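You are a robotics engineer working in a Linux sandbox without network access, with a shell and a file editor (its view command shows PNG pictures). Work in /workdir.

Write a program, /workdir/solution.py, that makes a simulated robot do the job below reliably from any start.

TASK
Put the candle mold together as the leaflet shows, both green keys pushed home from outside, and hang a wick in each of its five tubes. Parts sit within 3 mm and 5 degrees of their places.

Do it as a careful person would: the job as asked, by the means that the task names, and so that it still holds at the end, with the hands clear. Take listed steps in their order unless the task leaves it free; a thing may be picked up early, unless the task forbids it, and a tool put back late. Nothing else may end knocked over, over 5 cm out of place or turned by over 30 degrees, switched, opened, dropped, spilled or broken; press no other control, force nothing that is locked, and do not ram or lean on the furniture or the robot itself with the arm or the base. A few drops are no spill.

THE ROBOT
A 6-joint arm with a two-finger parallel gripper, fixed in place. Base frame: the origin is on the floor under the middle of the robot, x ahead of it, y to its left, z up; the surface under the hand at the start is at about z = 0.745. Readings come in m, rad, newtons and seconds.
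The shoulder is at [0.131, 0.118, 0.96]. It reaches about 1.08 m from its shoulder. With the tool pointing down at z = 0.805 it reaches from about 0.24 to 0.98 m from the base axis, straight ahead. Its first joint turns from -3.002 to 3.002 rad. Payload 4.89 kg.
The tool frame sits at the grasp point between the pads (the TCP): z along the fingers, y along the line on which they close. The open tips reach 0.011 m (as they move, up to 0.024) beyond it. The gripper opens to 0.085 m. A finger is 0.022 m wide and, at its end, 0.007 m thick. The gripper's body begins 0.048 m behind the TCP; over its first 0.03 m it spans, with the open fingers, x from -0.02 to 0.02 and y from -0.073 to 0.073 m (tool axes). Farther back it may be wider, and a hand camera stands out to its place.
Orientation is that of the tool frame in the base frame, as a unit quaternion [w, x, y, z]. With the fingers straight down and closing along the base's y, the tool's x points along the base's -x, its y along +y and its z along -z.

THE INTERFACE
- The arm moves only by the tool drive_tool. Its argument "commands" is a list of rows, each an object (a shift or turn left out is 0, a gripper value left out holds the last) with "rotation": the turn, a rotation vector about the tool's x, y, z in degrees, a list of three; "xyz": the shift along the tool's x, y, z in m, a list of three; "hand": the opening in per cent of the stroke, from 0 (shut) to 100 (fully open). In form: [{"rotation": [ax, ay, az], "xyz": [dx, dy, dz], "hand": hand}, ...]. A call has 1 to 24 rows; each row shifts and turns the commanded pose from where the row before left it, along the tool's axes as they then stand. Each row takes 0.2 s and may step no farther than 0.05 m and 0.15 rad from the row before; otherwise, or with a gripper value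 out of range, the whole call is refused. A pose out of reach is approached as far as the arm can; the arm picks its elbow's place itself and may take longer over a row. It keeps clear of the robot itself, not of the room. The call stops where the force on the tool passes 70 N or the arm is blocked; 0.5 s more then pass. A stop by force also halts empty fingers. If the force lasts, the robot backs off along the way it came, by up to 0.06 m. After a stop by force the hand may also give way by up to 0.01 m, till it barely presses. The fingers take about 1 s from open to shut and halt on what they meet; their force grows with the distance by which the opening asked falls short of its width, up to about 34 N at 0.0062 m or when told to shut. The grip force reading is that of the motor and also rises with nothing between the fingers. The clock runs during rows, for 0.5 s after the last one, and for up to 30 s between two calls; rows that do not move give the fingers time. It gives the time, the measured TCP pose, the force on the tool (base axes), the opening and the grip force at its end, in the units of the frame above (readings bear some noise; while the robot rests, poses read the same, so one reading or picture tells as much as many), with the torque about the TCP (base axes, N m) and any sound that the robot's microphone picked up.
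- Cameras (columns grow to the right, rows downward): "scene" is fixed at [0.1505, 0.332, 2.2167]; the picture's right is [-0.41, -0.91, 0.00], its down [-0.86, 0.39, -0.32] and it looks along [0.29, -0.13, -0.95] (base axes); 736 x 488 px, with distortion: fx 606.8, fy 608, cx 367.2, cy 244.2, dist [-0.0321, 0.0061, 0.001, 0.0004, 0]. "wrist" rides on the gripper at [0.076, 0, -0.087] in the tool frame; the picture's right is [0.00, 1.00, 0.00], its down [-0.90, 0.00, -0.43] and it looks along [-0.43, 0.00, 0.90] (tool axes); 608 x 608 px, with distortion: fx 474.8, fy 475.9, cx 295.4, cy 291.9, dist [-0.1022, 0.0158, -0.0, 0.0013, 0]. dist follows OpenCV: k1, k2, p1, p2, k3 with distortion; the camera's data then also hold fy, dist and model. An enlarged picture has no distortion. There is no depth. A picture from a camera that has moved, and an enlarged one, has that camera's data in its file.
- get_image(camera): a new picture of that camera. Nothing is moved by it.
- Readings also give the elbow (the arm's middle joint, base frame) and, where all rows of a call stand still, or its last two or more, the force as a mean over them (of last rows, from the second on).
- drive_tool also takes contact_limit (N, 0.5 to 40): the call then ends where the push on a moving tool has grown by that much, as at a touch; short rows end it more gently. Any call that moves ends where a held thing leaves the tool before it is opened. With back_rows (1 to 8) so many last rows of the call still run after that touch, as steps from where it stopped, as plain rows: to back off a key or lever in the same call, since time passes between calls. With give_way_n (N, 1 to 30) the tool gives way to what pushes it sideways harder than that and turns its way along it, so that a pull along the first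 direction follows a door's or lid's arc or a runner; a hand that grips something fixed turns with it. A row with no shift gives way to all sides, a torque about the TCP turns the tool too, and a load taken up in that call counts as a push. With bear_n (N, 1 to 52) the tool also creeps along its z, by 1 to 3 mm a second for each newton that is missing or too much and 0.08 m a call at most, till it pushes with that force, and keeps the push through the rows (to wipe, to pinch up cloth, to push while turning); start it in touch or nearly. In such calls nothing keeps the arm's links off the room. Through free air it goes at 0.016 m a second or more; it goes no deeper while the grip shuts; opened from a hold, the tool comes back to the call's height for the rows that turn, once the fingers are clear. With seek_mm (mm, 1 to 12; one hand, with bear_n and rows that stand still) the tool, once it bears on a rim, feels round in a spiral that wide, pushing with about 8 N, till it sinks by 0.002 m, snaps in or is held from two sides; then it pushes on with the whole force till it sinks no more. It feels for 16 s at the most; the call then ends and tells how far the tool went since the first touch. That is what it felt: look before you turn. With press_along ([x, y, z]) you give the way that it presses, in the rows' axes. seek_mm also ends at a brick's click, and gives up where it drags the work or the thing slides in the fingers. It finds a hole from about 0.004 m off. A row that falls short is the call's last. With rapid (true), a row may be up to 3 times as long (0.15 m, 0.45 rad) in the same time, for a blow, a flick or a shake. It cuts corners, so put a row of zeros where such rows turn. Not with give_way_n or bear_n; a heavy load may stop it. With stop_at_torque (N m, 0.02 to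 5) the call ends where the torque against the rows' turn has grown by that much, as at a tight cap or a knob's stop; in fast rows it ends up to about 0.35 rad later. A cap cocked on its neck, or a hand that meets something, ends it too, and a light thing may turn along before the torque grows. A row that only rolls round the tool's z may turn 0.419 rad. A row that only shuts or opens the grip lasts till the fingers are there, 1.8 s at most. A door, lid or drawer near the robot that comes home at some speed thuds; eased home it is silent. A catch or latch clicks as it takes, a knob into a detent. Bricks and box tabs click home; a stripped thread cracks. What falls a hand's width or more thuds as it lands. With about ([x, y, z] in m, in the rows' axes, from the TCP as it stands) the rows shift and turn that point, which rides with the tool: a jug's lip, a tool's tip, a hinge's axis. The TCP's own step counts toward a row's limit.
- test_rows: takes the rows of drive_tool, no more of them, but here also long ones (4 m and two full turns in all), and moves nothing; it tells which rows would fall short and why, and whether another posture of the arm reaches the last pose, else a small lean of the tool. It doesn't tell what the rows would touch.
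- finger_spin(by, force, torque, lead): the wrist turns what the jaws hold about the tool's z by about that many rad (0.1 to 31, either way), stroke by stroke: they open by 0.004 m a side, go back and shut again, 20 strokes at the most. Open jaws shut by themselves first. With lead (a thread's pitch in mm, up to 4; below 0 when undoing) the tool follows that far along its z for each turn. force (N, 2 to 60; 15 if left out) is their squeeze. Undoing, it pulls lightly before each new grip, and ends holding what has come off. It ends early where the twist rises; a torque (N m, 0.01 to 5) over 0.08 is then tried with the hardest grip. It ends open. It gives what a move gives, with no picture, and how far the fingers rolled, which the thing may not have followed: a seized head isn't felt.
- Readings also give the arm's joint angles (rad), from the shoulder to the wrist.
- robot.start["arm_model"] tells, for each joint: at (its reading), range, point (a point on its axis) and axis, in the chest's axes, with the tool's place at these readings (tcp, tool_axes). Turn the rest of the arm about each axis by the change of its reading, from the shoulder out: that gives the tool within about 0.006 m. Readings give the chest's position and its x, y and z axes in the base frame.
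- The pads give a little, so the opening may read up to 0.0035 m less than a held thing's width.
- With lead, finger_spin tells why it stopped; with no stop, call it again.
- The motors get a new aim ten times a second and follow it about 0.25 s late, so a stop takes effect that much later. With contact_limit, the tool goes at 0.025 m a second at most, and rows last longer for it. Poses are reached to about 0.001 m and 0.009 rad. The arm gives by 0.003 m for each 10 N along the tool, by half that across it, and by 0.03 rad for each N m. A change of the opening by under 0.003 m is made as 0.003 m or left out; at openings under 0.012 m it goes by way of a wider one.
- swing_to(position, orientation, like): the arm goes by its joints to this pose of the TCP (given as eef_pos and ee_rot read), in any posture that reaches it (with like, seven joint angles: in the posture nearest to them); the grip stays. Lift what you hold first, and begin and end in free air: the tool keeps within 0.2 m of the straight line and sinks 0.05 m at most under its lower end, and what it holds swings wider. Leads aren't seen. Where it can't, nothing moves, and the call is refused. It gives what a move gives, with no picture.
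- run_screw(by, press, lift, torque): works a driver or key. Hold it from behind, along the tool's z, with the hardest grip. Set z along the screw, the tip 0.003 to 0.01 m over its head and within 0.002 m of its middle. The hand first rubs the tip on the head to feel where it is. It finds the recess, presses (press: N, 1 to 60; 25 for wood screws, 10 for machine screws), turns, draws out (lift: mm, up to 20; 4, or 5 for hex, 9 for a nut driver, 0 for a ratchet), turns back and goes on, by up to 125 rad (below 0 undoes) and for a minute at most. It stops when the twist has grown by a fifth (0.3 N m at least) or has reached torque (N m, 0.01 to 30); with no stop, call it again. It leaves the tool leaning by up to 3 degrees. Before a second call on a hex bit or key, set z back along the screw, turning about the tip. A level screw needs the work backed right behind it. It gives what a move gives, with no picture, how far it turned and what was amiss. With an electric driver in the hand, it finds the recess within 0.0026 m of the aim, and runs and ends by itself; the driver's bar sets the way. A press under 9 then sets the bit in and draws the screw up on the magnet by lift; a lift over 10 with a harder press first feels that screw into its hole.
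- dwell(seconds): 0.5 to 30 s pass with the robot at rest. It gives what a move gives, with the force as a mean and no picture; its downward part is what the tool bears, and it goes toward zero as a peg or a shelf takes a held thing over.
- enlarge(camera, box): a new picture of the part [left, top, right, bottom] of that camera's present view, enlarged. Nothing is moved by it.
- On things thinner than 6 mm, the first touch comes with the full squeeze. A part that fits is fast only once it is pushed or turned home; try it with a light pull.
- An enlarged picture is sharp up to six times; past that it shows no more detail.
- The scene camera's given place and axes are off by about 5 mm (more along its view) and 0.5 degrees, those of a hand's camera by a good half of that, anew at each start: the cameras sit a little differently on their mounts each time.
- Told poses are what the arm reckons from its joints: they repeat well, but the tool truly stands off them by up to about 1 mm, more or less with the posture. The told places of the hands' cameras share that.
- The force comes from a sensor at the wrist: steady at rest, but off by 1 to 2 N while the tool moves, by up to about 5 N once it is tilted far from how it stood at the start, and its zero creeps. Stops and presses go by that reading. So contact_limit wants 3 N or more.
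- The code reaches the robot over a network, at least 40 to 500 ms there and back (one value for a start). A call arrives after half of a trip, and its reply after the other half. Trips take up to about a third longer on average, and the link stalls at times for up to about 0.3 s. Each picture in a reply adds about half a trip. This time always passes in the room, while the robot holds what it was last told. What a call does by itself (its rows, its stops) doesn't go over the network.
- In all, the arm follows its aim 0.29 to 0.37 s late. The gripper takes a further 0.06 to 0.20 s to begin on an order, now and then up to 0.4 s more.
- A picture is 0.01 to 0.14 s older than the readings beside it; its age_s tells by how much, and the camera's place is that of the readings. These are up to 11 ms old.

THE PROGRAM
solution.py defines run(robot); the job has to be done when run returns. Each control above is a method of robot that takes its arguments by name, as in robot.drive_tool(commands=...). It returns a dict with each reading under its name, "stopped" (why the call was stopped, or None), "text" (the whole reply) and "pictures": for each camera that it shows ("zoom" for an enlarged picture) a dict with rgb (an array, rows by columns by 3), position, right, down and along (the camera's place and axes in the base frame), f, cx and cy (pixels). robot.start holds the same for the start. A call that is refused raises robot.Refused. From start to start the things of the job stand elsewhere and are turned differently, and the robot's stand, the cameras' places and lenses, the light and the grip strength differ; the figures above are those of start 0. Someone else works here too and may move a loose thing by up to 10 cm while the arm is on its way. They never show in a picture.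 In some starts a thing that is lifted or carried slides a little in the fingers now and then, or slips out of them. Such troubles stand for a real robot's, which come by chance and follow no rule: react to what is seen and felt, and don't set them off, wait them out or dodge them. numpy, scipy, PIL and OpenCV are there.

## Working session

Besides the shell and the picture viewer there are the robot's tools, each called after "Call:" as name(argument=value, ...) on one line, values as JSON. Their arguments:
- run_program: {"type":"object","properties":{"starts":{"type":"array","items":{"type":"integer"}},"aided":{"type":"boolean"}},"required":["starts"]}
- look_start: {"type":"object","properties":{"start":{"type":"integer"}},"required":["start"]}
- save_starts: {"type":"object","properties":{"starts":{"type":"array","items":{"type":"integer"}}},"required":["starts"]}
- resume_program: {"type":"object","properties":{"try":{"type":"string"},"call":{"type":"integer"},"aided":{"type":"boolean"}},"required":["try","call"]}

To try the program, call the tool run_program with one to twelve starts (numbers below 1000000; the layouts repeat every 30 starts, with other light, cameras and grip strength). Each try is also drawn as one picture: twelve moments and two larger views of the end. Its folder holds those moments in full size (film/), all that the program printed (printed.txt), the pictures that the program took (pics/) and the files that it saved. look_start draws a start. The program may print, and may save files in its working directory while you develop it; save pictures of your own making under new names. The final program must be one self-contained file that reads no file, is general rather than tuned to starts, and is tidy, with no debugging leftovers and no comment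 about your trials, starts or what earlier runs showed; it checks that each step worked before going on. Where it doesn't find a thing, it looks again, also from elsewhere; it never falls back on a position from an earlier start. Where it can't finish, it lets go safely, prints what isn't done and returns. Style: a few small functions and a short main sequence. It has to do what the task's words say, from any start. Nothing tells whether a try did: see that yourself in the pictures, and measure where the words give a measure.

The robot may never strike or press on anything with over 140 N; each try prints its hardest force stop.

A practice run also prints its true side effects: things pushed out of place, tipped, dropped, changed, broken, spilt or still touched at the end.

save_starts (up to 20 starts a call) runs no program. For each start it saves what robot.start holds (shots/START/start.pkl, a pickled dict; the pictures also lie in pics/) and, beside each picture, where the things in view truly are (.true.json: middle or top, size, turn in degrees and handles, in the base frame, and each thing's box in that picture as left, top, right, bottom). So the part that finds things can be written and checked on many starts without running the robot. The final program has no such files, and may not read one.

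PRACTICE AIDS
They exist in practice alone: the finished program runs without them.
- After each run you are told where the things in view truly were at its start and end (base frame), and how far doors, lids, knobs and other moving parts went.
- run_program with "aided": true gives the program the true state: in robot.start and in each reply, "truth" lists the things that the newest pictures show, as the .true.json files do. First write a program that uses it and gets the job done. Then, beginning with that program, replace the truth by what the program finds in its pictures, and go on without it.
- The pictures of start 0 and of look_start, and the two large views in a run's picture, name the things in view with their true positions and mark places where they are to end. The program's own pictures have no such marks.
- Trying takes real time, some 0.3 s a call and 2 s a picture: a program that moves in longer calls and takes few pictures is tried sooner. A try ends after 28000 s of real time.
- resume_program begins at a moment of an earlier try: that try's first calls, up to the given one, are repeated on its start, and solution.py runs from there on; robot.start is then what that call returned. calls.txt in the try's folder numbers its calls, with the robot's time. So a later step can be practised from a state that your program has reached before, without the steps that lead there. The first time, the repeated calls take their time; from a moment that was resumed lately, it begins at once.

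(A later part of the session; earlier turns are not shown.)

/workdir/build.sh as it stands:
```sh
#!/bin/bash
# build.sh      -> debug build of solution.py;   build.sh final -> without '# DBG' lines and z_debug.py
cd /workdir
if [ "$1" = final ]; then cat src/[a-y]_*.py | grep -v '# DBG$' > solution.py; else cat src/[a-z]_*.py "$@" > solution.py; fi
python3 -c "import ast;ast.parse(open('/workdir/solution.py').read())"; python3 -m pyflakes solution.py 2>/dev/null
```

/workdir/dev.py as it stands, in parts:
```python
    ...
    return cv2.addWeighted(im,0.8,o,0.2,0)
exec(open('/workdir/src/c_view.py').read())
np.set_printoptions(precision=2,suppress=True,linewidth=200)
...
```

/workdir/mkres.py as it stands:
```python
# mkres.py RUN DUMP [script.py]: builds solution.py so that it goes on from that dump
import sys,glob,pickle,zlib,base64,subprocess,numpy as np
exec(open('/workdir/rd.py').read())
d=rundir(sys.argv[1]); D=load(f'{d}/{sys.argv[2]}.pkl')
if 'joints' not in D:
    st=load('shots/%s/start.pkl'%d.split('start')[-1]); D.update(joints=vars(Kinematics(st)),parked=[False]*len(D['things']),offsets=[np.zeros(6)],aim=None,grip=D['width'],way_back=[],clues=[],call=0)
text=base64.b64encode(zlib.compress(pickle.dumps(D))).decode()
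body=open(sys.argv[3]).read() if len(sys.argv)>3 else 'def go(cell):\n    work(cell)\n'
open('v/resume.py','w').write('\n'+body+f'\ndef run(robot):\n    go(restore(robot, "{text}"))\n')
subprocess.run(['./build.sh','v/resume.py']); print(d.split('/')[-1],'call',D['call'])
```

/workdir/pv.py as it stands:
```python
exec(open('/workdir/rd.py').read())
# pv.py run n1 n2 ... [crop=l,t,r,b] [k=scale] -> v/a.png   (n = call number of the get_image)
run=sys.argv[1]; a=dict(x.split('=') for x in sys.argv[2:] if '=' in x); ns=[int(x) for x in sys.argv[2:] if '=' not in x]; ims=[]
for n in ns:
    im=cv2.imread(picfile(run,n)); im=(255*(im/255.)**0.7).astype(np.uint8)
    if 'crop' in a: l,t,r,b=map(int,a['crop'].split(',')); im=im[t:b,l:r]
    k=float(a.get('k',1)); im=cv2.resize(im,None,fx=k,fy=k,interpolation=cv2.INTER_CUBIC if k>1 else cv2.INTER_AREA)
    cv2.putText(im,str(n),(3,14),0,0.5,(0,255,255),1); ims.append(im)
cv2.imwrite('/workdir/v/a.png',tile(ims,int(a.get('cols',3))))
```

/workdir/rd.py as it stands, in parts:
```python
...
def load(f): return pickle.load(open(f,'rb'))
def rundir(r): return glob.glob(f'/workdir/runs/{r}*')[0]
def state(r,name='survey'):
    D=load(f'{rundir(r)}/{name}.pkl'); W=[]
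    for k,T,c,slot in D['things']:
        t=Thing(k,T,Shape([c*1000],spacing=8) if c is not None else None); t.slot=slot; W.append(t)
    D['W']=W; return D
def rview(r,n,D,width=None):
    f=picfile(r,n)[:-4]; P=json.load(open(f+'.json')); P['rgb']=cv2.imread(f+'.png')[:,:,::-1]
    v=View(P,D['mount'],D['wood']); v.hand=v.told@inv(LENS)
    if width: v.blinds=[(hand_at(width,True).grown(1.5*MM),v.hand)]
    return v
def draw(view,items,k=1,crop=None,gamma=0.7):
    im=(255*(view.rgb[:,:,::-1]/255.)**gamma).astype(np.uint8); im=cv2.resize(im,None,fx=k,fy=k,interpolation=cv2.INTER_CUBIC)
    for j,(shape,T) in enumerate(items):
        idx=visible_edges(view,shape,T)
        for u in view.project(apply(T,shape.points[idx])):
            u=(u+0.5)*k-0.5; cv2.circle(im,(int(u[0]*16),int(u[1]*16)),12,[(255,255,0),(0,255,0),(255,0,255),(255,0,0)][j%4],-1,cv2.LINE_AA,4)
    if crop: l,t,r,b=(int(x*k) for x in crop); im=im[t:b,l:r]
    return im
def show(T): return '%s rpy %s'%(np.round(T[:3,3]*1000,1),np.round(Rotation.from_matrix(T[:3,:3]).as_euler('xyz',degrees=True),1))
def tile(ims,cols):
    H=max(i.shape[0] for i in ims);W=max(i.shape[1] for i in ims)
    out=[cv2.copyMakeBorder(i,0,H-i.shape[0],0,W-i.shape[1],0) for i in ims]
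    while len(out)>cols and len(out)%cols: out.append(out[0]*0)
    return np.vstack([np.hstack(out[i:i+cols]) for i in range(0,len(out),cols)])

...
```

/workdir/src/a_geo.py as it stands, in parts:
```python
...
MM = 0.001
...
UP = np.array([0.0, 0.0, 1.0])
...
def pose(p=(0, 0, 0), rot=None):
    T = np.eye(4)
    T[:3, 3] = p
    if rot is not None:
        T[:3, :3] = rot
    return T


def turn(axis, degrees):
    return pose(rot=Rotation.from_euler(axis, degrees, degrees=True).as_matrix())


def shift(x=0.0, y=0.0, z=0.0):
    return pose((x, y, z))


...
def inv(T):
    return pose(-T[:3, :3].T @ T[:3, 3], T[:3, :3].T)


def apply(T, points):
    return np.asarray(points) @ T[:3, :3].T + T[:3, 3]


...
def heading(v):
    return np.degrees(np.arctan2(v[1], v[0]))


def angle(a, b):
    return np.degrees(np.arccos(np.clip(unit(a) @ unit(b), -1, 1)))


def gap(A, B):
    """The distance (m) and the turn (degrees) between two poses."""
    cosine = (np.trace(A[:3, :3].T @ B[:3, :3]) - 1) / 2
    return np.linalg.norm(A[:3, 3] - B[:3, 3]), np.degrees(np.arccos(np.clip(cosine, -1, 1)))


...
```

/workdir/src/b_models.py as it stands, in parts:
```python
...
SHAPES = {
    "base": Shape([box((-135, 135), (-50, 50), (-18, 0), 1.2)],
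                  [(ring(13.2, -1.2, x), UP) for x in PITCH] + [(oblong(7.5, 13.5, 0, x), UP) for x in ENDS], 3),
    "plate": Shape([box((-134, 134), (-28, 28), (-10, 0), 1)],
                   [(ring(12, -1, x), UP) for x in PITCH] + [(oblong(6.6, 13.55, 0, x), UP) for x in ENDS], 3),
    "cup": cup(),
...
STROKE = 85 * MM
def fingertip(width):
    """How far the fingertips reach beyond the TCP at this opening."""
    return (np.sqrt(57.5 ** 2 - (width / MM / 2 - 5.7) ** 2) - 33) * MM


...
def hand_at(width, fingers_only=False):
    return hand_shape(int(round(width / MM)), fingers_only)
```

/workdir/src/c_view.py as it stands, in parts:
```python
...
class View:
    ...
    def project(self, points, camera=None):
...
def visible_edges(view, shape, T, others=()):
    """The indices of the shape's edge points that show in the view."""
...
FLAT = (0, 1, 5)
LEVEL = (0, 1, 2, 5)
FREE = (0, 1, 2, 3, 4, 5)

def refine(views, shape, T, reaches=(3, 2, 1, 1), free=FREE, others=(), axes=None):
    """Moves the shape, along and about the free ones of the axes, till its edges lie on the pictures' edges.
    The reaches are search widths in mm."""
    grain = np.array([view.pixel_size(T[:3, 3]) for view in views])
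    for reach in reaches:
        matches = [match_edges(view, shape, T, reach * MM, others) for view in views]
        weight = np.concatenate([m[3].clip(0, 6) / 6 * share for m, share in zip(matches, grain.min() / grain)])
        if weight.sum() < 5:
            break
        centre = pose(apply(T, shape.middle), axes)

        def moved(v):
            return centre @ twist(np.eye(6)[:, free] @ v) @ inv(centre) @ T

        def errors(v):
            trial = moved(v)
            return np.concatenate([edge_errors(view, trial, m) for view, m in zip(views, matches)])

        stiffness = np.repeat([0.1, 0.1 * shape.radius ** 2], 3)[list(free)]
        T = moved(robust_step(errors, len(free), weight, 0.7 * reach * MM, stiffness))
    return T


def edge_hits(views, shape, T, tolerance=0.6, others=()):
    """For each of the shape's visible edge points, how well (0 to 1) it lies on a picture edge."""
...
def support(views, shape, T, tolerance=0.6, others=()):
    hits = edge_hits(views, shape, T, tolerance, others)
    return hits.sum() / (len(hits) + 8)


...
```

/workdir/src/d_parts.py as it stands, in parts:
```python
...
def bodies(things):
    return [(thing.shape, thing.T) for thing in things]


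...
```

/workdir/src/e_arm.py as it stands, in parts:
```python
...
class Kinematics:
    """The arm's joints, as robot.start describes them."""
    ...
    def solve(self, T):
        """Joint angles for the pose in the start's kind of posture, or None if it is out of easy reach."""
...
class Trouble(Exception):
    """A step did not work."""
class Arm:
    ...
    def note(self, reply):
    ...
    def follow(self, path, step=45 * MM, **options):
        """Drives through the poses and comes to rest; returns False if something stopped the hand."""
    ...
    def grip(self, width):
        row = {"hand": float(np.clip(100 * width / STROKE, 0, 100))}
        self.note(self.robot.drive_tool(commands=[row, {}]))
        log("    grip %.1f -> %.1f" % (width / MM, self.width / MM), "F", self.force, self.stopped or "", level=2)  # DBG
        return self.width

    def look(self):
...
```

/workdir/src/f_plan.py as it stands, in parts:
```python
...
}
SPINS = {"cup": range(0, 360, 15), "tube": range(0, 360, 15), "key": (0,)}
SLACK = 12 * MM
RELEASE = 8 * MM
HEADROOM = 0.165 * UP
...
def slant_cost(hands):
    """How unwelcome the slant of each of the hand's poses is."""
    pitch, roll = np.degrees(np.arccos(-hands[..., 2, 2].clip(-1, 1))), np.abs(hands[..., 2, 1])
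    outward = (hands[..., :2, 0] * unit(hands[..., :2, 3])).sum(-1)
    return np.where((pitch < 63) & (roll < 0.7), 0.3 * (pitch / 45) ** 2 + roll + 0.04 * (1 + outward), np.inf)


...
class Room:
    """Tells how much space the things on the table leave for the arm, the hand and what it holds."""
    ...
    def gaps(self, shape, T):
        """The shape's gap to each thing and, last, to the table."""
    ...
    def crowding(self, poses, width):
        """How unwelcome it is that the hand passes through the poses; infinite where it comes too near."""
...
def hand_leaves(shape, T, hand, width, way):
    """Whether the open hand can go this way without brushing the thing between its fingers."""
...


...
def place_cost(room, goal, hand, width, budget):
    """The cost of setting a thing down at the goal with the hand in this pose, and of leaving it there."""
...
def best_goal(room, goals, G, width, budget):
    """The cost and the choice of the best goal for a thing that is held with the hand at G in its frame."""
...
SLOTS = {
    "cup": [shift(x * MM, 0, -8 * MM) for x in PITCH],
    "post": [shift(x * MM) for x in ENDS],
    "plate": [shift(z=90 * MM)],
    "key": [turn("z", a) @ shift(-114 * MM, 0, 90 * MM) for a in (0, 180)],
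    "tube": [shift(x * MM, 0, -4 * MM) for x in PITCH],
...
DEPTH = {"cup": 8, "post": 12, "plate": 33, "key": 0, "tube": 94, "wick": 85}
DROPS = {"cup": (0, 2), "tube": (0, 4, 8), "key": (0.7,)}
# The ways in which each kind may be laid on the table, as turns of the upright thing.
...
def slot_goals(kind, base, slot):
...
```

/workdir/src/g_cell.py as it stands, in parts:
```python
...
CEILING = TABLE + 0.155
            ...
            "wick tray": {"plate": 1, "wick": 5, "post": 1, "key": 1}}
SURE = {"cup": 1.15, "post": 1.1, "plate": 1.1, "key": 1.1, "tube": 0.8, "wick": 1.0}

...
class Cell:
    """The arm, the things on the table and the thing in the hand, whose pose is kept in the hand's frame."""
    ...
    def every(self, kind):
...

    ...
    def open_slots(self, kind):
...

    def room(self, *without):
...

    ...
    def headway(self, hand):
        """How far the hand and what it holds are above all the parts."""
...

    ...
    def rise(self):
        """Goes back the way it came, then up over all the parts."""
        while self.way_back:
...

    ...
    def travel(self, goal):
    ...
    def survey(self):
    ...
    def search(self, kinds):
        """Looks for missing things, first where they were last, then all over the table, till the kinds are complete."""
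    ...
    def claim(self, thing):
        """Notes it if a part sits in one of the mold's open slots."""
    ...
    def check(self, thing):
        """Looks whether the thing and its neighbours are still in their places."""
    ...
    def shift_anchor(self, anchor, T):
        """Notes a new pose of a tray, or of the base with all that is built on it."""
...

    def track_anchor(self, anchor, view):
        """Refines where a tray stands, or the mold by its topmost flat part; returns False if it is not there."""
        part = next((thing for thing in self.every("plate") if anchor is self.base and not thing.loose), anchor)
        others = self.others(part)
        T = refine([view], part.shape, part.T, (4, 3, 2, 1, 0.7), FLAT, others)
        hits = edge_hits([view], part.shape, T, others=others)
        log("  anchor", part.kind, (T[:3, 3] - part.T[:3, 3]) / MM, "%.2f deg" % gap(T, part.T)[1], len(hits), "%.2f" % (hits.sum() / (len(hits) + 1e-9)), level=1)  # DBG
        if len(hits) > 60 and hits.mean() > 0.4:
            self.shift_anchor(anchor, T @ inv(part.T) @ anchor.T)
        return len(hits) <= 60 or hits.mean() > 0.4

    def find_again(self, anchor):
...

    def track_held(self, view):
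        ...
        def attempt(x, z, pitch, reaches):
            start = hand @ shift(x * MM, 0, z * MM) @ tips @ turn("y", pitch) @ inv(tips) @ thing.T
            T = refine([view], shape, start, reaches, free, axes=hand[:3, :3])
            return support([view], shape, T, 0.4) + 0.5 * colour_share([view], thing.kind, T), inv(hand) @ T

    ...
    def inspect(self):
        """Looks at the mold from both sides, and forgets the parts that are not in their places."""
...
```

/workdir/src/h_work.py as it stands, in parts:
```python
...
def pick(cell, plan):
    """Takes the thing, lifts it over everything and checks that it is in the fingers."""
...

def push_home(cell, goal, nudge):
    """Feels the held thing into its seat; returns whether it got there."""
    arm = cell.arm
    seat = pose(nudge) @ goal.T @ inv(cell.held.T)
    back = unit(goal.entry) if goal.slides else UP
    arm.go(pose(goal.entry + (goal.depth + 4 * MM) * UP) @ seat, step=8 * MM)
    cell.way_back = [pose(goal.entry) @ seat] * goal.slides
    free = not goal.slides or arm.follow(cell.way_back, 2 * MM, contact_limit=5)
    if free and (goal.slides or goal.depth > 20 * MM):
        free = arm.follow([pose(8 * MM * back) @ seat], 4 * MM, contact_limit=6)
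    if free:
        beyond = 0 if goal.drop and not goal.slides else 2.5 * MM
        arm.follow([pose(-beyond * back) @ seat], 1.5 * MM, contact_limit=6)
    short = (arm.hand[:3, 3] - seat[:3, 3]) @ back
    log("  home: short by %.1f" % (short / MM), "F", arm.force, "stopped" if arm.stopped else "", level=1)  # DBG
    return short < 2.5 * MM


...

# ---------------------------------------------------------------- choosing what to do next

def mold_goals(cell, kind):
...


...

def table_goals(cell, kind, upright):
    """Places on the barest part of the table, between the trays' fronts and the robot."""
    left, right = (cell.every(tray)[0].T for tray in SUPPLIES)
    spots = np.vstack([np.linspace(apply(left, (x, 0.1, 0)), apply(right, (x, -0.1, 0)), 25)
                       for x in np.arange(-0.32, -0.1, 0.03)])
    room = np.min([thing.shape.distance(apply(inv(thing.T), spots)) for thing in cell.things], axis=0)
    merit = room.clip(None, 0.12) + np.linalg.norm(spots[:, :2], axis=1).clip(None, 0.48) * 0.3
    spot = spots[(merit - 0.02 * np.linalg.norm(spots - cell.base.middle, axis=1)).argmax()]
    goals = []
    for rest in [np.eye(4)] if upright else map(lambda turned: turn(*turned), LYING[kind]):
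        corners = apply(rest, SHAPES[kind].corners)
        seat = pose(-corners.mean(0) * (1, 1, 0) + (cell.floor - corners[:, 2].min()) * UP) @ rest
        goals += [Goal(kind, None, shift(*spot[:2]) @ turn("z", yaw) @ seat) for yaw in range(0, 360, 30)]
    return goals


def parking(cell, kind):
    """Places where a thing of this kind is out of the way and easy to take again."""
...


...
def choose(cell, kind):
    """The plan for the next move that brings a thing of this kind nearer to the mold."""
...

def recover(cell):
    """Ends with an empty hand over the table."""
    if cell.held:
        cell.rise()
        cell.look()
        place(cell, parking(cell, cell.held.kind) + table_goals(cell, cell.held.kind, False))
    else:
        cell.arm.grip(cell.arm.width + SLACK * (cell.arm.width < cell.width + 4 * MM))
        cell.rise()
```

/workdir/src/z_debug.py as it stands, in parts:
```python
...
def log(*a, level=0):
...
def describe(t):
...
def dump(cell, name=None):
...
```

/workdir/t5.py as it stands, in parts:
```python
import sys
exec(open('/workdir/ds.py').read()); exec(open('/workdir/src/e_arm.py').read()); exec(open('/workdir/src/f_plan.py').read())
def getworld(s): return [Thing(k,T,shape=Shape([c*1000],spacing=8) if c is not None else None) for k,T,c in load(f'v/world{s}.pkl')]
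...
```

Call:
resume_program(try="011_start5", call=265)

```text
start 5: the program ran to its end; ended at 677 s after 35 calls; force stops 0; side effects: none; picture: runs/012_start5/film.png
truly, at the start (base frame, m): soapstone mold base middle [0.448, 0.589, 0.754], turned 53.0 degrees; rubber tip cup middle [0.078, 0.722, 0.753], turned -34.0 degrees; tin candle tube middle [0.154, 0.908, 0.81], turned -94.0 degrees; waxed wick middle [0.678, 0.521, 0.82], turned 40.0 degrees; rubber tip cup middle [0.13, 0.776, 0.765], turned 146.0 degrees; tin candle tube middle [0.215, 0.867, 0.81], turned -105.0 degrees; waxed wick middle [0.71, 0.483, 0.82], turned 40.0 degrees; rubber tip cup middle [0.138, 0.715, 0.753], turned -141.0 degrees; tin candle tube middle [0.227, 0.691, 0.81], turned 12.0 degrees; waxed wick middle [0.743, 0.445, 0.82], turned 40.0 degrees; rubber tip cup middle [0.229, 0.776, 0.765], turned -5.0 degrees; tin candle tube middle [0.262, 0.839, 0.81], turned -133.0 degrees; waxed wick middle [0.775, 0.407, 0.82], turned 40.0 degrees; rubber tip cup middle [0.297, 0.779, 0.765], turned 134.0 degrees; tin candle tube middle [0.354, 0.806, 0.814], turned -45.0 degrees; waxed wick middle [0.807, 0.368, 0.82], turned 40.0 degrees
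truly, at the end (base frame, m): soapstone mold base middle [0.448, 0.589, 0.754], turned 53.0 degrees; rubber tip cup middle [0.404, 0.532, 0.763], turned -56.0 degrees; tin candle tube middle [0.154, 0.908, 0.81], turned -94.0 degrees; waxed wick middle [0.678, 0.521, 0.82], turned 40.0 degrees; rubber tip cup middle [0.448, 0.589, 0.763], turned 85.0 degrees; tin candle tube middle [0.215, 0.867, 0.81], turned -105.0 degrees; waxed wick middle [0.71, 0.483, 0.82], turned 40.0 degrees; rubber tip cup middle [0.426, 0.561, 0.763], turned -128.0 degrees; tin candle tube middle [0.227, 0.691, 0.81], turned 12.0 degrees; waxed wick middle [0.743, 0.445, 0.82], turned 40.0 degrees; rubber tip cup middle [0.469, 0.617, 0.763], turned -19.0 degrees; tin candle tube middle [0.262, 0.839, 0.81], turned -133.0 degrees; waxed wick middle [0.775, 0.407, 0.82], turned 40.0 degrees; rubber tip cup middle [0.491, 0.646, 0.763], turned -40.0 degrees; tin candle tube middle [0.354, 0.806, 0.814], turned -45.0 degrees; waxed wick middle [0.807, 0.368, 0.82], turned 40.0 degrees
```

```bash
cd /workdir && grep -v "^    drive" runs/012_start5/log.txt | cut -c1-330; ls runs/012_start5/pics; tail -3 runs/012_start5/calls.txt; head -3 runs/012_start5/calls.txt
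```

```text
    look #1
  held key [-0.   0.1  0.1] [-0.   0.4  0. ] score 1.08 108
x -26.3 y 0.1 z 7.5 | F -0.5 0.4 0.7 [629s #2]
touch x -26.7 y 0.0 z 1.3 | F 0.3 0.1 0.9 [633s #3]
x -24.8 y 0.1 z 3.7 | F 0.0 1.6 0.7 [635s #4]
24 x -23.7 y -0.1 z 2.7 | F -0.6 1.5 0.1  [638s #6]
20 x -20.0 y 0.1 z 1.6 | F -0.8 1.3 -0.5  [641s #8]
16 x -16.2 y 0.3 z 1.5 | F -0.6 -0.1 0.0  [646s #10]
12 x -12.3 y -0.0 z 1.9 | F -0.3 1.1 0.3  [650s #12]
8 x -8.1 y 0.2 z 1.9 | F -0.7 0.7 0.2  [654s #14]
6 x -5.9 y 0.8 z 1.6 | F -0.6 1.0 -0.2  [657s #16]
4 x -4.0 y -0.2 z 1.8 | F 0.2 1.7 0.6 : 34.1 joint angles: [0.77, 0.351, 0.0, 1.869, 2.222, 1.573, -0.155] elbow: [0.1599, 0.107, 1.359] chest position: [0.0001, 0.0, 0.9601] chest axes: [[1.0, 0.0, 0.0], [0.0, 1.0, 0.0], [0.0, 0.0, 1.0]] [662s #18]
2.5 x -2.5 y -0.2 z 1.8 | F 0.1 1.4 0.4 ce: 34.3 joint angles: [0.77, 0.354, 0.0, 1.864, 2.22, 1.573, -0.155] elbow: [0.161, 0.107, 1.359] chest position: [0.0001, 0.0, 0.9601] chest axes: [[1.0, 0.0, 0.0], [0.0, 1.0, 0.0], [0.0, 0.0, 1.0]] [666s #20]
1 x -0.2 y 0.0 z 1.9 | F -0.5 1.9 -0.3  34.5 joint angles: [0.771, 0.358, 0.0, 1.857, 2.218, 1.573, -0.164] elbow: [0.1619, 0.109, 1.358] chest position: [0.0001, 0.0, 0.9601] chest axes: [[1.0, 0.0, 0.0], [0.0, 1.0, 0.0], [0.0, 0.0, 1.0]] [671s #22]
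-0.5 x 0.5 y 0.2 z 1.8 | F -0.2 1.5 0.3  33.8 joint angles: [0.77, 0.356, 0.0, 1.861, 2.225, 1.567, -0.164] elbow: [0.1619, 0.1079, 1.358] chest position: [0.0001, 0.0, 0.9601] chest axes: [[1.0, 0.0, 0.0], [0.0, 1.0, 0.0], [0.0, 0.0, 1.0]] [675s #24]
-2 x 1.7 y -0.2 z 1.7 | F 0.0 1.0 -0.5 e: 33.8 joint angles: [0.77, 0.36, 0.0, 1.857, 2.225, 1.567, -0.164] elbow: [0.1631, 0.109, 1.358] chest position: [0.0001, 0.0, 0.9601] chest axes: [[1.0, 0.0, 0.0], [0.0, 1.0, 0.0], [0.0, 0.0, 1.0]] [680s #26]
    look #27
    grip 24.0 -> 24.0 F [-0.1  0.9 -0.2] 
    look #30
    look #33
    look #35
306_wrist.json
306_wrist.png
307_wrist.json
307_wrist.png
334_wrist.json
334_wrist.png
338_wrist.json
338_wrist.png
341_wrist.json
341_wrist.png
343_wrist.json
343_wrist.png
298 673.9 s get_image
299 676.8 s drive_tool
300 677.0 s get_image
1 3.4 s drive_tool
2 3.6 s get_image
3 6.9 s drive_tool
```

```bash
cd /workdir && cat > x2.py <<'E'
exec(open('/workdir/rd.py').read())
D=state('011','trouble2'); W=D['W']
base=[t for t in W if t.kind=='base'][0]
calls=[int(l.split()[0]) for l in open(rundir('012')+'/calls.txt') if 'get_image' in l][-4:]; print(calls)
vs=[rview('012',n,D,0.024) for n in calls]
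key=min((base.T@S for S in SLOTS['key']),key=lambda T:gap(T,vs[0].hand)[0])
oth=bodies(W)
T=refine(vs[1:],SHAPES['key'],key,(3,2,1,0.7),LEVEL,oth); print('key',show(inv(key)@T),support(vs[1:],SHAPES['key'],T,others=oth))
items=[(SHAPES['key'],T)]
for t in W:
    if t.kind in('base','plate','post') and (t.slot is not None or t is base):
        oth=bodies(o for o in W if o is not t)+[(SHAPES['key'],items[0][1])]
        T=refine(vs[1:],t.shape,t.T,(3,2,1,0.7),LEVEL,oth); print(t.kind,show(inv(key)@T),support(vs[1:],t.shape,T,others=oth))
        if t.kind=='post': items.append((t.shape,T))
ims=[]
for v in vs[1:]:
    u=v.project(key[None,:3,3])[0].astype(int); r=75
    ims.append(draw(v,items,3.2,(u[0]-r,u[1]-r,u[0]+r,u[1]+r)))
cv2.imwrite('v/a.png',tile(ims,3))
E
python3 x2.py
```

```text
[292, 295, 298, 300]
key [-0.3 -0.1  1.2] rpy [ 0.   0.  -0.2] 0.9218834
base [114.5   0.1 -89.3] rpy [ 0.   0.  -0.1] 0.76701033
post [222.3  -0.5 -89.4] rpy [0.  0.  0.2] 0.4666666666666667
post [  6.1   0.4 -88.8] rpy [ 0.   0.  -0.2] 0.87625873
plate [113.8  -0.3   1.3] rpy [0.  0.  0.1] 0.84815323
```

View /workdir/v/a.png

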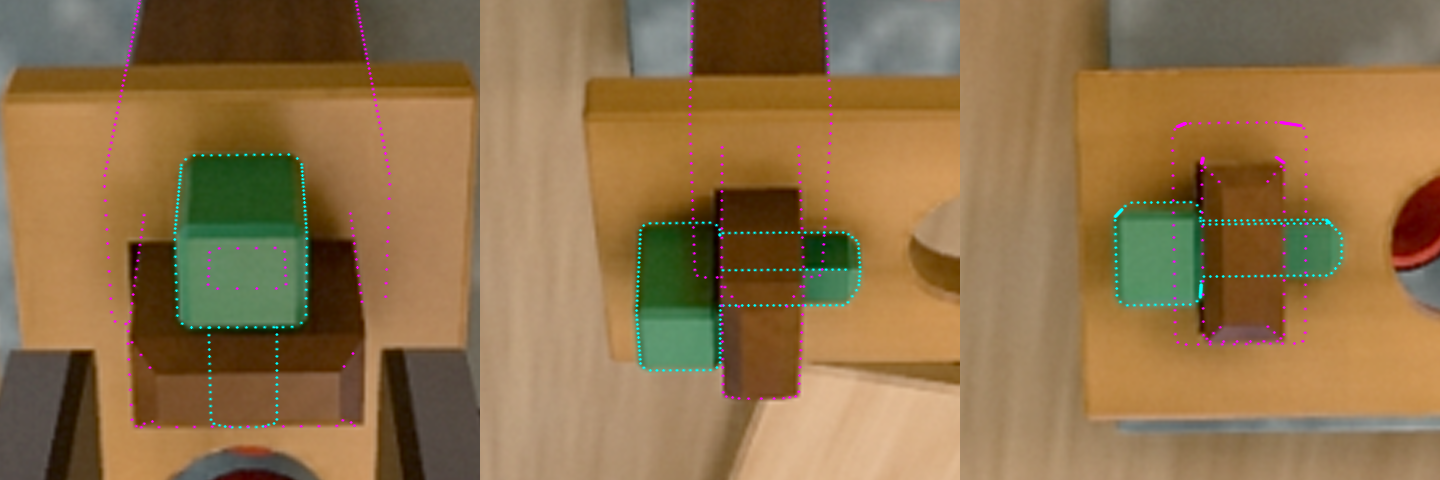

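```bash
cd /workdir
grep -n "" runs/011_start5/log.txt | sed -n '1,40p' | grep -v "drive\|look" | cut -c1-150; grep -n "\[[0-9]*s #" runs/011_start5/log.txt | sed -n '5,60p' | cut -c1-140; grep -B12 -A3 "TROUBLE the hand was" runs/011_start5/log.txt | cut -c1-170
```

```text
3:locate base 0 0.98 True [4s #3]
16:mount [1.9 0.5 2.4] base [447.6 590.2 762.6] support 0.89 [30s #15]
22:locate tube tray 0 0.75 True [42s #20]
33:locate wick tray 0 0.72 True [68s #30]
42:  found tube [226, 691, 810] tilt 0 slot None [87s #38]
43:  found tube [214, 867, 810] tilt 0 slot None [87s #38]
44:  found tube [261, 840, 810] tilt 0 slot None [87s #38]
45:  found tube [153, 908, 810] tilt 0 slot None [87s #38]
46:  found tube [352, 807, 814] tilt 0 slot None [87s #38]
47:  found post [112, 821, 824] tilt 0 slot None [89s #38]
48:  found cup [77, 722, 753] tilt 0 slot None [93s #38]
49:  found cup [137, 715, 753] tilt 0 slot None [93s #38]
50:  found cup [129, 777, 765] tilt 0 slot None [93s #38]
51:  found cup [296, 780, 765] tilt 0 slot None [93s #38]
52:  found cup [228, 777, 765] tilt 0 slot None [93s #38]
53:  found key [143, 665, 754] tilt 0 slot None [94s #38]
54:  found plate [682, 394, 771] tilt 0 slot None [95s #38]
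55:  found post [672, 281, 824] tilt 0 slot None [98s #38]
56:  found key [594, 252, 755] tilt 0 slot None [99s #38]
57:  found wick [775, 407, 820] tilt 0 slot None [103s #38]
58:  found wick [678, 522, 819] tilt 0 slot None [103s #38]
59:  found wick [710, 484, 820] tilt 0 slot None [103s #38]
60:  found wick [807, 369, 820] tilt 0 slot None [103s #38]
61:  found wick [743, 446, 820] tilt 0 slot None [103s #38]
62:tactic 0 [104s #38]
63:plan cup [77, 722, 753] tilt 0 slot None cost 0.06 tip [ 0.   0.  10.3] slant 0 way 1 [104s #38]
92:  set down cup [404, 533, 763] tilt 0 slot None [-72.9   0.3  -8. ] [172s #56]
94:tactic 0 [175s #57]
95:plan cup [137, 715, 753] tilt 0 slot None cost 0.10 tip [ 0.   0.  10.3] slant 0 way 1 [175s #57]
124:  set down cup [425, 562, 763] tilt 0 slot None [-36.5   0.5  -8. ] [230s #75]
126:tactic 0 [235s #76]
127:plan cup [129, 777, 765] tilt 0 slot None cost 0.47 tip [-0.4  0.  11.8] slant 15 way 1 [235s #76]
156:  set down cup [448, 590, 763] tilt 0 slot None [-0.6 -0.2 -8. ] [288s #94]
158:tactic 0 [305s #95]
159:plan cup [228, 777, 765] tilt 0 slot None cost 0.34 tip [-6.   0.   8.8] slant 0 way 1 [305s #95]
188:  set down cup [471, 621, 763] tilt 0 slot None [38.9 -0.5 -8. ] [357s #113]
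190:tactic 0 [369s #114]
191:plan cup [471, 621, 763] tilt 0 slot None cost 0.12 tip [ 0.   0.  10.3] slant 0 way 1 [369s #114]
220:  set down cup [469, 619, 763] tilt 0 slot None [34.9 -0.  -8. ] [427s #132]
222:tactic 1 [449s #133]
223:plan cup [296, 780, 765] tilt 0 slot None cost 0.55 tip [-0.4  0.  11.8] slant 15 way 1 [449s #133]
235:TROUBLE the hand was stopped: stopped in row 4: the held thing left the tool; the commanded pose is now the measured one [480s #141]
239:TROUBLE the cup is no longer in the fingers [486s #143]
241:search [0.3 0.8 0.8] {'cup': 1} [489s #144]
250:  found cup [297, 779, 766] tilt 0 slot None [507s #152]
251:tactic 0 [514s #152]
252:plan cup [297, 779, 766] tilt 0 slot None cost 0.45 tip [-0.4  0.  11.8] slant 15 way 1 [514s #152]
283:  set down cup [490, 647, 763] tilt 0 slot None [71.3 -0.2 -8. ] [577s #172]
296:tactic 0 [591s #177]
297:plan post [112, 821, 824] tilt 0 slot None cost -0.01 tip [ 0.  0. 57.] slant 0 way 1 [591s #177]
327:  set down post [512, 677, 813] tilt 0 slot None [107.9   0.1   0. ] [640s #196]
329:tactic 0 [642s #197]
330:plan post [672, 281, 824] tilt 0 slot None cost 0.01 tip [ 0.  0. 57.] slant 0 way 1 [642s #197]
361:  set down post [383, 505, 813] tilt 0 slot None [-107.7    0.4    0. ] [688s #217]
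376:tactic 1 [704s #222]
377:plan plate [682, 394, 771] tilt 0 slot None cost 0.86 tip [ 0.   0.6 -7.7] slant 12 way 2 [704s #222]
414:  set down plate [447, 590, 848] tilt 0 slot None [ 0.8  0.8 90. ] [765s #246]
430:tactic 0 [778s #251]
431:plan key [143, 665, 754] tilt 0 slot None cost 0.41 tip [-13.7   0.    3.5] slant 0 way 1 [778s #251]
500:TROUBLE the key does not go in [881s #295]
plan cup [296, 780, 765] tilt 0 slot None cost 0.55 tip [-0.4  0.  11.8] slant 15 way 1 [449s #133]
    grip 37.0 -> 36.9 F [0.1 0.9 0.4] 
    drive 11  off [-0.4 -0.5  0. ] 0.52 F [-0.3  1.1  0.5] 
    look #136
  track cup [-0.2  0.2  0. ] 0.0 deg, score 1.39
    drive 10  off [-0.4 -1.   0.6] 0.32 F [0.2 0.6 0.7] 
    look #138
  track cup [0.1 0.3 0. ] 0.0 deg, score 1.37
    drive 9 {'contact_limit': 6} off [-0.4 -1.   0. ] 0.32 F [-0.3  0.7  0.4] 
    grip 21.5 -> 25.5 F [0.1 0.7 0.1] stopped in row 2: the held thing left the tool; the commanded pose is now the measured one
  gripped 25.5 of 25.0
    drive 20  off [  -0.2   -1.6 -128.5] 0.21 F [-0.6  0.6  0.6] stopped in row 4: the held thing left the tool; the commanded pose is now the measured one
TROUBLE the hand was stopped: stopped in row 4: the held thing left the tool; the commanded pose is now the measured one [480s #141]
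    drive 11  off [ 0.5 -0.3 -0.3] 0.00 F [-0.6  0.3 -0.1] 
    look #143
  held cup [ 2.1 -0.7  3.8] [-0. 17.  0.] score 0.41 108
```

```bash
cd /workdir && python3 - <<'E'
def sub(f,a,b,n=1):
    s=open(f).read(); assert s.count(a)>=1,(f,a); open(f,'w').write(s.replace(a,b) if n==0 else s.replace(a,b,n))
c='src/c_view.py'
sub(c,'''def refine(views, shape, T, reaches=(3, 2, 1, 1), free=FREE, others=(), axes=None):
    """Moves the shape, along and about the free ones of the axes, till its edges lie on the pictures' edges.
    The reaches are search widths in mm."""''','''def refine(views, shape, T, reaches=(3, 2, 1, 1), free=FREE, others=(), axes=None, damping=0.1):
    """Moves the shape, along and about the free ones of the axes, till its edges lie on the pictures' edges.
    The reaches are search widths in mm; the damping holds back moves that hardly show."""''')
sub(c,"stiffness = np.repeat([0.1, 0.1 * shape.radius ** 2], 3)[list(free)]","stiffness = (np.repeat([1, shape.radius ** 2], 3) * damping)[list(free)]")
e='src/e_arm.py'
sub(e,'''        row = {"hand": float(np.clip(100 * width / STROKE, 0, 100))}
        self.note(self.robot.drive_tool(commands=[row, {}]))
        log("    grip %.1f -> %.1f" % (width / MM, self.width / MM), "F", self.force, self.stopped or "", level=2)  # DBG
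''','''        for _ in range(3):
            self.note(self.robot.drive_tool(commands=[{"hand": float(np.clip(100 * width / STROKE, 0, 100))}, {}]))
            log("    grip %.1f -> %.1f" % (width / MM, self.width / MM), "F", self.force, self.stopped or "", level=2)  # DBG
            if not self.stopped:
                break
            self.aim = self.hand
''')
g='src/g_cell.py'
sub(g,"T = refine([view], shape, start, reaches, free, axes=hand[:3, :3])","T = refine([view], shape, start, reaches, free, axes=hand[:3, :3], damping=(2, 0.1, 0.7, 0.1, 1, 0.1))")
sub(g,'''        """Refines where a tray stands, or the mold by its topmost flat part; returns False if it is not there."""
        part = next((thing for thing in self.every("plate") if anchor is self.base and not thing.loose), anchor)
        others = self.others(part)
        T = refine([view], part.shape, part.T, (4, 3, 2, 1, 0.7), FLAT, others)
        hits = edge_hits([view], part.shape, T, others=others)
''','''        """Refines where a tray or the base stands; returns False if it is not there."""
        part = anchor
        others = self.others(part)
        wide = len(visible_edges(view, part.shape, part.T, others)) > 180
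        T = refine([view], part.shape, part.T, (4, 3, 2, 1, 0.7), FLAT if wide else (0, 1), others, damping=1)
        hits = edge_hits([view], part.shape, T, others=others)
''')
sub(g,'''        if len(hits) > 60 and hits.mean() > 0.4:
            self.shift_anchor(anchor, T @ inv(part.T) @ anchor.T)
        return len(hits) <= 60 or hits.mean() > 0.4''','''        if len(hits) > 40 and hits.mean() > 0.4:
            self.shift_anchor(anchor, T @ inv(part.T) @ anchor.T)
        return len(hits) <= 40 or hits.mean() > 0.4''')
sub(g,'"key": 1.1, "tube": 0.8','"key": 1.0, "tube": 0.8')
p='src/f_plan.py'
sub(p,'"key": (0.7,)}','"key": (0,)}')
h='src/h_work.py'
s=open(h).read()
a=s.index('def push_home'); b=s.index('# ---------------------------------------------------------------- choosing')
s=s[:a]+'''def lower_in(cell, goal, seat):
    """Lets the held thing down till it touches; returns whether the hand got to the seat."""
    arm = cell.arm
    arm.go(shift(z=goal.depth + 5 * MM) @ seat, step=8 * MM)
    if goal.depth < 20 * MM or arm.follow([shift(z=8 * MM) @ seat], 4 * MM, contact_limit=6):
        arm.follow([shift(z=0 if goal.drop else -3.5 * MM) @ seat], 1.5 * MM, contact_limit=6)
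    log("  home: short by %.1f" % ((arm.hand[2, 3] - seat[2, 3]) / MM), "F", arm.force, "stopped" if arm.stopped else "", level=1)  # DBG
    return arm.hand[2, 3] - seat[2, 3] < 3 * MM


def slide_in(cell, goal, seat):
    """Feels for the plate with the key, then pushes the key along it; returns whether the hand got to the seat."""
    arm, inward = cell.arm, goal.T[:3, 0]
    arm.go(pose(goal.entry + 6 * MM * UP) @ seat, step=8 * MM)
    arm.follow([pose(goal.entry - 5 * MM * UP) @ seat], 0.7 * MM, contact_limit=3)
    seat = shift(z=arm.hand[2, 3] + 0.8 * MM - seat[2, 3]) @ seat
    log("  touch %.1f" % ((seat[2, 3] - (goal.T @ inv(cell.held.T))[2, 3]) / MM - 0.8), level=1)  # DBG
    cell.way_back = [pose(goal.entry + MM * UP) @ seat]
    arm.follow([*cell.way_back, pose(0.85 * goal.entry) @ seat, pose(5 * MM * inward) @ seat], 1.5 * MM, contact_limit=7)
    log("  home: short by %.1f" % ((seat[:3, 3] - arm.hand[:3, 3]) @ inward / MM), "F", arm.force, "stopped" if arm.stopped else "", level=1)  # DBG
    return (seat[:3, 3] - arm.hand[:3, 3]) @ inward < 3.5 * MM


def sight(cell, goal):
    """Measures the held thing and the goal's anchor afresh; returns False if that had to be searched for."""
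    view = cell.look()
    if goal.anchor is None or cell.track_anchor(goal.anchor, view):
        return True
    cell.find_again(goal.anchor)
    return False


def approach(cell, goal):
    """Brings the held thing just over the goal, with looks on the way; returns whether all is ready there."""
    def over(height):
        return pose(goal.entry + height * UP) @ goal.T @ inv(cell.held.T)

    hover = goal.depth + (30 if goal.slides else 18) * MM
    if gap(cell.arm.hand, over(hover))[0] > 0.1 or np.linalg.norm((cell.arm.hand - over(0))[:2]) > 0.1:
        aside = -0.15 * goal.T[:3, 1] * np.sign(goal.T[:3, 1] @ goal.T[:3, 3])
        for offset in [aside] * (goal.kind == "plate") + [np.zeros(3)]:
            cell.travel(pose(offset) @ over(HEADROOM[2]))
            if not sight(cell, goal):
                return False
    cell.arm.go(*cell.way_back, over(hover), step=20 * MM)
    cell.way_back = []
    return sight(cell, goal) and np.isfinite(place_cost(cell.room(), goal, goal.T @ inv(cell.held.T), cell.width, 6))


def place(cell, goals):
    """Sets the held thing down at the best of the goals and checks that it stays there."""
    thing = cell.held
    for nudge in np.array([(0, 0, 0), (0, 0, 0), (0, 1.5, 0), (0, -1.5, 0), (1.5, 0, 0), (-1.5, 0, 0)]) * MM:
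        _, goal = best_goal(cell.room(), goals, inv(thing.T), cell.width, 6)
        if goal is None:
            raise Trouble(f"the {thing.kind} cannot be set down as it sits in the fingers")
        if approach(cell, goal):
            seat = goal.T @ pose(nudge) @ inv(thing.T)
            if (slide_in if goal.slides else lower_in)(cell, goal, seat):
                return release(cell, goal)
    raise Trouble(f"the {thing.kind} does not go in")


def release(cell, goal):
    arm, thing = cell.arm, cell.held
    cell.held, cell.way_back, thing.T = None, [], shift(z=-goal.drop) @ goal.T
    cell.things.append(thing)
    arm.grip(cell.width + RELEASE)
    arm.go(shift(z=45 * MM) @ arm.aim, step=10 * MM)
    cell.check(thing)
    log("  set down", describe(thing), (inv(cell.base.T) @ thing.T)[:3, 3] / MM, "%.1f deg" % gap(thing.T, goal.T)[1])  # DBG
    cell.claim(thing)
    cell.rise()


def put_down(cell):
    """Lowers whatever is in the fingers onto the barest part of the table, and lets go."""
    arm, spot = cell.arm, bare_spot(cell)
    cell.rise()
    hand = turn("z", heading(spot) - heading(arm.aim[:3, 3])) @ arm.aim
    cell.travel(pose(spot * (1, 1, 0) - (hand @ cell.held.T)[:3, 3] * (1, 1, 0)) @ hand)
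    height = cell.headway(arm.aim) + CEILING - cell.floor
    if arm.follow([shift(z=25 * MM - height) @ arm.aim], 5 * MM, contact_limit=6):
        arm.follow([shift(z=-40 * MM) @ arm.aim], 1.5 * MM, contact_limit=4)
    cell.held = None
    cell.clues.insert(0, spot)
    arm.grip(cell.width + SLACK)
    cell.rise()


'''+s[b:]
s=s.replace('''def table_goals(cell, kind, upright):
    """Places on the barest part of the table, between the trays' fronts and the robot."""
''','''def bare_spot(cell):
    """The barest part of the table between the trays' fronts."""
''').replace('''    spot = spots[(merit - 0.02 * np.linalg.norm(spots - cell.base.middle, axis=1)).argmax()]
    goals = []
''','''    return spots[(merit - 0.02 * np.linalg.norm(spots - cell.base.middle, axis=1)).argmax()]


def table_goals(cell, kind, upright):
    spot, goals = bare_spot(cell), []
''')
a=s.index('def recover')
s=s[:a]+'''def free_hand(cell):
    """Ends with an empty hand over the table."""
    if cell.held:
        try:
            cell.rise()
            cell.look()
            place(cell, parking(cell, cell.held.kind) + table_goals(cell, cell.held.kind, False))
        except Trouble:
            if cell.held:
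                put_down(cell)
    if cell.arm.width < cell.width + 4 * MM:
        cell.arm.grip(cell.width + SLACK)
    cell.rise()
'''
open(h,'w').write(s)
open('src/y_main.py','w').write('''

# ---------------------------------------------------------------- the job

def assemble(cell):
    """Builds the mold step by step, and goes back to a step whose parts are not in their places."""
    checked, troubles, shaken = "cup", 0, False
    for _ in range(90):
        kind = next((kind for kind in SLOTS if cell.open_slots(kind)), None)
        dump(cell)  # DBG
        try:
            if shaken:
                free_hand(cell)
                cell.search(SLOTS)
                shaken = False
            elif kind != checked:
                cell.inspect()
                checked = kind
            elif kind is None:
                return
            else:
                cell.search([kind])
                plan = choose(cell, kind)
                log("plan", describe(plan.thing), "cost %.2f" % plan.cost, "tip", apply(plan.grasp.G, (0, 0, fingertip(plan.grasp.width))) / MM, "slant %.0f" % angle(plan.grasp.G[:3, 2], -UP), "way", len(plan.way))  # DBG
                pick(cell, plan)
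                place(cell, plan.goals)
                plan.thing.parked = True
        except Trouble as trouble:
            print(f"Setback: {trouble}.")
            log("TROUBLE", trouble)  # DBG
            dump(cell, "trouble%d" % troubles)  # DBG
            troubles, shaken = troubles + 1, True
            if troubles > 6:
                raise


def work(cell):
    try:
        if not cell.things:
            cell.survey()
            cell.search(SLOTS)
        assemble(cell)
    except (Trouble, cell.arm.robot.Refused) as trouble:
        print(f"Giving up: {trouble}.")
        free_hand(cell)
    dump(cell, "end")  # DBG
    undone = [f"{len(cell.open_slots(kind))} x {kind}" for kind in SLOTS if cell.open_slots(kind)]
    print("Not in place: " + ", ".join(undone) if undone else "The mold is together and all five wicks hang in it.")


def run(robot):
    work(Cell(robot))
''')
E
cat > x3.py <<'E'
def go(cell):
    cell.arm.offsets = []
    cell.look(); cell.arm.aim = cell.arm.hand
    cell.held.T = shift(-1.2 * MM, 0, 1.6 * MM) @ cell.held.T
    place(cell, mold_goals(cell, "key"))
    work(cell)
E
python3 mkres.py 011 trouble2 x3.py
```

```text
011_start5 call 0
```

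Call:
resume_program(try="011_start5", call=265)

```text
start 5: the program ran to its end; ended at 1685 s after 368 calls; force stops 0; side effects: none; picture: runs/013_start5/film.png
truly, at the start (base frame, m): soapstone mold base middle [0.448, 0.589, 0.754], turned 53.0 degrees; rubber tip cup middle [0.078, 0.722, 0.753], turned -34.0 degrees; tin candle tube middle [0.154, 0.908, 0.81], turned -94.0 degrees; waxed wick middle [0.678, 0.521, 0.82], turned 40.0 degrees; rubber tip cup middle [0.13, 0.776, 0.765], turned 146.0 degrees; tin candle tube middle [0.215, 0.867, 0.81], turned -105.0 degrees; waxed wick middle [0.71, 0.483, 0.82], turned 40.0 degrees; rubber tip cup middle [0.138, 0.715, 0.753], turned -141.0 degrees; tin candle tube middle [0.227, 0.691, 0.81], turned 12.0 degrees; waxed wick middle [0.743, 0.445, 0.82], turned 40.0 degrees; rubber tip cup middle [0.229, 0.776, 0.765], turned -5.0 degrees; tin candle tube middle [0.262, 0.839, 0.81], turned -133.0 degrees; waxed wick middle [0.775, 0.407, 0.82], turned 40.0 degrees; rubber tip cup middle [0.297, 0.779, 0.765], turned 134.0 degrees; tin candle tube middle [0.354, 0.806, 0.814], turned -45.0 degrees; waxed wick middle [0.807, 0.368, 0.82], turned 40.0 degrees
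truly, at the end (base frame, m): soapstone mold base middle [0.448, 0.589, 0.754], turned 53.0 degrees; tin candle tube middle [0.154, 0.908, 0.81], turned -94.0 degrees; tin candle tube middle [0.215, 0.867, 0.81], turned -105.0 degrees; waxed wick middle [0.71, 0.483, 0.82], turned 40.0 degrees; tin candle tube middle [0.227, 0.691, 0.81], turned 12.0 degrees; waxed wick middle [0.743, 0.445, 0.82], turned 40.0 degrees; rubber tip cup middle [0.469, 0.617, 0.763], turned -19.0 degrees; tin candle tube middle [0.262, 0.839, 0.81], turned -133.0 degrees; waxed wick middle [0.775, 0.407, 0.82], turned 40.0 degrees; rubber tip cup middle [0.491, 0.646, 0.763], turned -40.0 degrees; tin candle tube middle [0.354, 0.806, 0.814], turned -45.0 degrees; waxed wick middle [0.807, 0.368, 0.82], turned 40.0 degrees; walnut post middle [0.513, 0.675, 0.814], turned -127.0 degrees; green wooden key middle [0.382, 0.501, 0.863], turned -127.0 degrees; walnut post middle [0.383, 0.503, 0.814], turned 53.0 degrees; green wooden key middle [0.395, 0.322, 0.755], turned -60.0 degrees
Setback: the key cannot be set down as it sits in the fingers.
Setback: the key cannot be set down as it sits in the fingers.
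Setback: the key cannot be set down as it sits in the fingers.
Setback: the key cannot be set down as it sits in the fingers.
Setback: the key cannot be set down as it sits in the fingers.
Setback: the key cannot be set down as it sits in the fingers.
Setback: the key cannot be set down as it sits in the fingers.
Giving up: the key cannot be set down as it sits in the fingers.
Not in place: 1 x key, 5 x tube, 5 x wick
```

```bash
cd /workdir && grep -v "^    " runs/013_start5/log.txt | cut -c1-170 | head -50; cat > x2.py <<'E'
exec(open('/workdir/rd.py').read())
D=state('013','trouble0'); W=D['W']
base=[t for t in W if t.kind=='base'][0]
J=Kinematics(load('shots/5/start.pkl')); room=Room(W,D['floor'],J)
G=inv(D['held'][1]); print(show(G), show(D['hand']), J.limits)
for slot in (0,1):
  for g in slot_goals('key',base,slot):
    h=g.T@G; w=D['grip']
    print(slot,show(h),slant_cost(h),room.crowding([h],w),room.crowding([h],w+RELEASE),J.solve(h),J.solve(pose(g.entry+HEADROOM)@h),hand_leaves(SHAPES['key'],g.T,h,w+RELEASE,[HEADROOM]),room.gaps(hand_at(w),h).min())
E
python3 x2.py
```

```text
  held key [-0.   0.1  0.1] [-0.   0.4  0. ] score 1.09 3
  held key [-0.3 -0.  -0. ] [ 0.  -0.4  0. ] score 1.21 3
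  anchor base [0.6 1.2 0. ] 0.68 deg 87 1.00
  touch -0.2
  home: short by -5.0 F [-0.9  0.5  0.2] 
  track key [-0.7 -1.7  0. ] 1.2 deg, score 1.38
  set down key [382, 502, 863] tilt 0 slot None [-115.8   -0.5   90. ] 1.2 deg [33s #10]
  anchor base [ 0.2 -0.6  0. ] 1.20 deg 227 0.70
  anchor base [-0.8 -0.   0. ] 2.05 deg 186 0.78
  inspect cup 0 [1.2]
  inspect cup 1 [1.15]
  inspect cup 2 [1.11]
  inspect cup 3 [1.1]
  inspect cup 4 [1.12]
  inspect post 1 [1.32]
  inspect post 0 [1.34]
  inspect plate 0 [1.41, 1.2]
  inspect key 0 [1.36, 1.22]
tactic 2 [69s #14]
plan key [594, 252, 755] tilt 0 slot None cost 0.03 tip [-6.2  0.   3.5] slant 0 way 1 [69s #14]
  track key [0.  0.5 0. ] 0.4 deg, score 1.42
  track key [-0.4  0.5  0. ] 0.0 deg, score 1.30
  gripped 14.1 of 14.0
  held key [ 0.5  0.1 -0.2] [0. 2. 0.] score 1.25 3
  held key [-0.1  0.   0.1] [-0.   0.5 -0. ] score 1.36 3
  held key [ 0.  -0.  -0.1] [-0.   0.4 -0. ] score 1.36 3
  home: short by 0.6 F [-0.2  0.8  0.8] stopped
  track key [-0.6 -0.3  0. ] 0.2 deg, score 1.43
  set down key [396, 327, 755] tilt 0 slot None [-236.5 -119.7  -18. ] 0.2 deg [116s #32]
tactic 6 [187s #33]
plan key [396, 327, 755] tilt 0 slot None cost 1.60 tip [-6.2 -2.1 12.4] slant 45 way 1 [187s #33]
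  track key [-0.3 -0.7  0. ] 0.1 deg, score 1.33
  track key [-0.6  0.1  0. ] 0.9 deg, score 1.30
  gripped 12.9 of 12.4
  held key [-0.6  0.2 -0.9] [-0.   0.6  0. ] score 1.29 3
TROUBLE the key cannot be set down as it sits in the fingers [224s #42]
  held key [-0.   0.   0.1] [ 0. -0. -0.] score 1.29 3
  held key [-0.1  0.   0. ] [ 0.   0.2 -0. ] score 1.30 3
  held key [-0.  0.  0.] [ 0.  -0.3 -0. ] score 1.27 3
  home: short by 0.2 F [-1.2 -1.4 -1. ] stopped
  track key [-0.1 -0.8  0. ] 0.1 deg, score 1.36
  set down key [395, 322, 755] tilt 0 slot None [-247.5 -124.8  -18. ] 0.1 deg [245s #52]
tactic 6 [306s #53]
plan key [395, 322, 755] tilt 0 slot None cost 1.57 tip [-6.2  2.1 12.4] slant 45 way 1 [306s #53]
  track key [1.9 1.8 0. ] 0.7 deg, score 1.38
  gripped 12.9 of 12.4
  held key [-1.2  0.5 -0.1] [-0.  -0.9  0. ] score 1.30 3
  held key [ 0.2 -0.  -0.3] [-0.   0.2 -0. ] score 1.31 3
  held key [-0.4  0.2  0.7] [ 0.  -0.4 -0. ] score 1.29 3
  home: short by -1.9 F [-1.2 -2.2  3.3] 
[ -6.4 -18.1  29.7] rpy [180.  -44.4  90. ] [394.1 349.2 940.8] rpy [-180.   -45.2  -59. ] [[-2.97  2.97]
 [-1.66  1.95]
 [ 0.03  2.86]
 [-1.15  4.76]
 [-2.97  2.97]
 [-3.05  3.05]]
0 [389.3 483.3 882.2] rpy [-180.   -44.4  142.9] 0.3314786883383429 inf inf [0.46 0.46 1.79 1.84 0.89 0.96] [0.44 0.22 1.65 1.44 0.9  0.94] True -0.005427613388746977
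1 [505.5 697.2 882.2] rpy [180.  -44.4 -37.1] 0.3317323764148575 inf inf [ 1.04  1.05  0.78  1.72  2.34 -1.4 ] None True -0.005427613388746977
```

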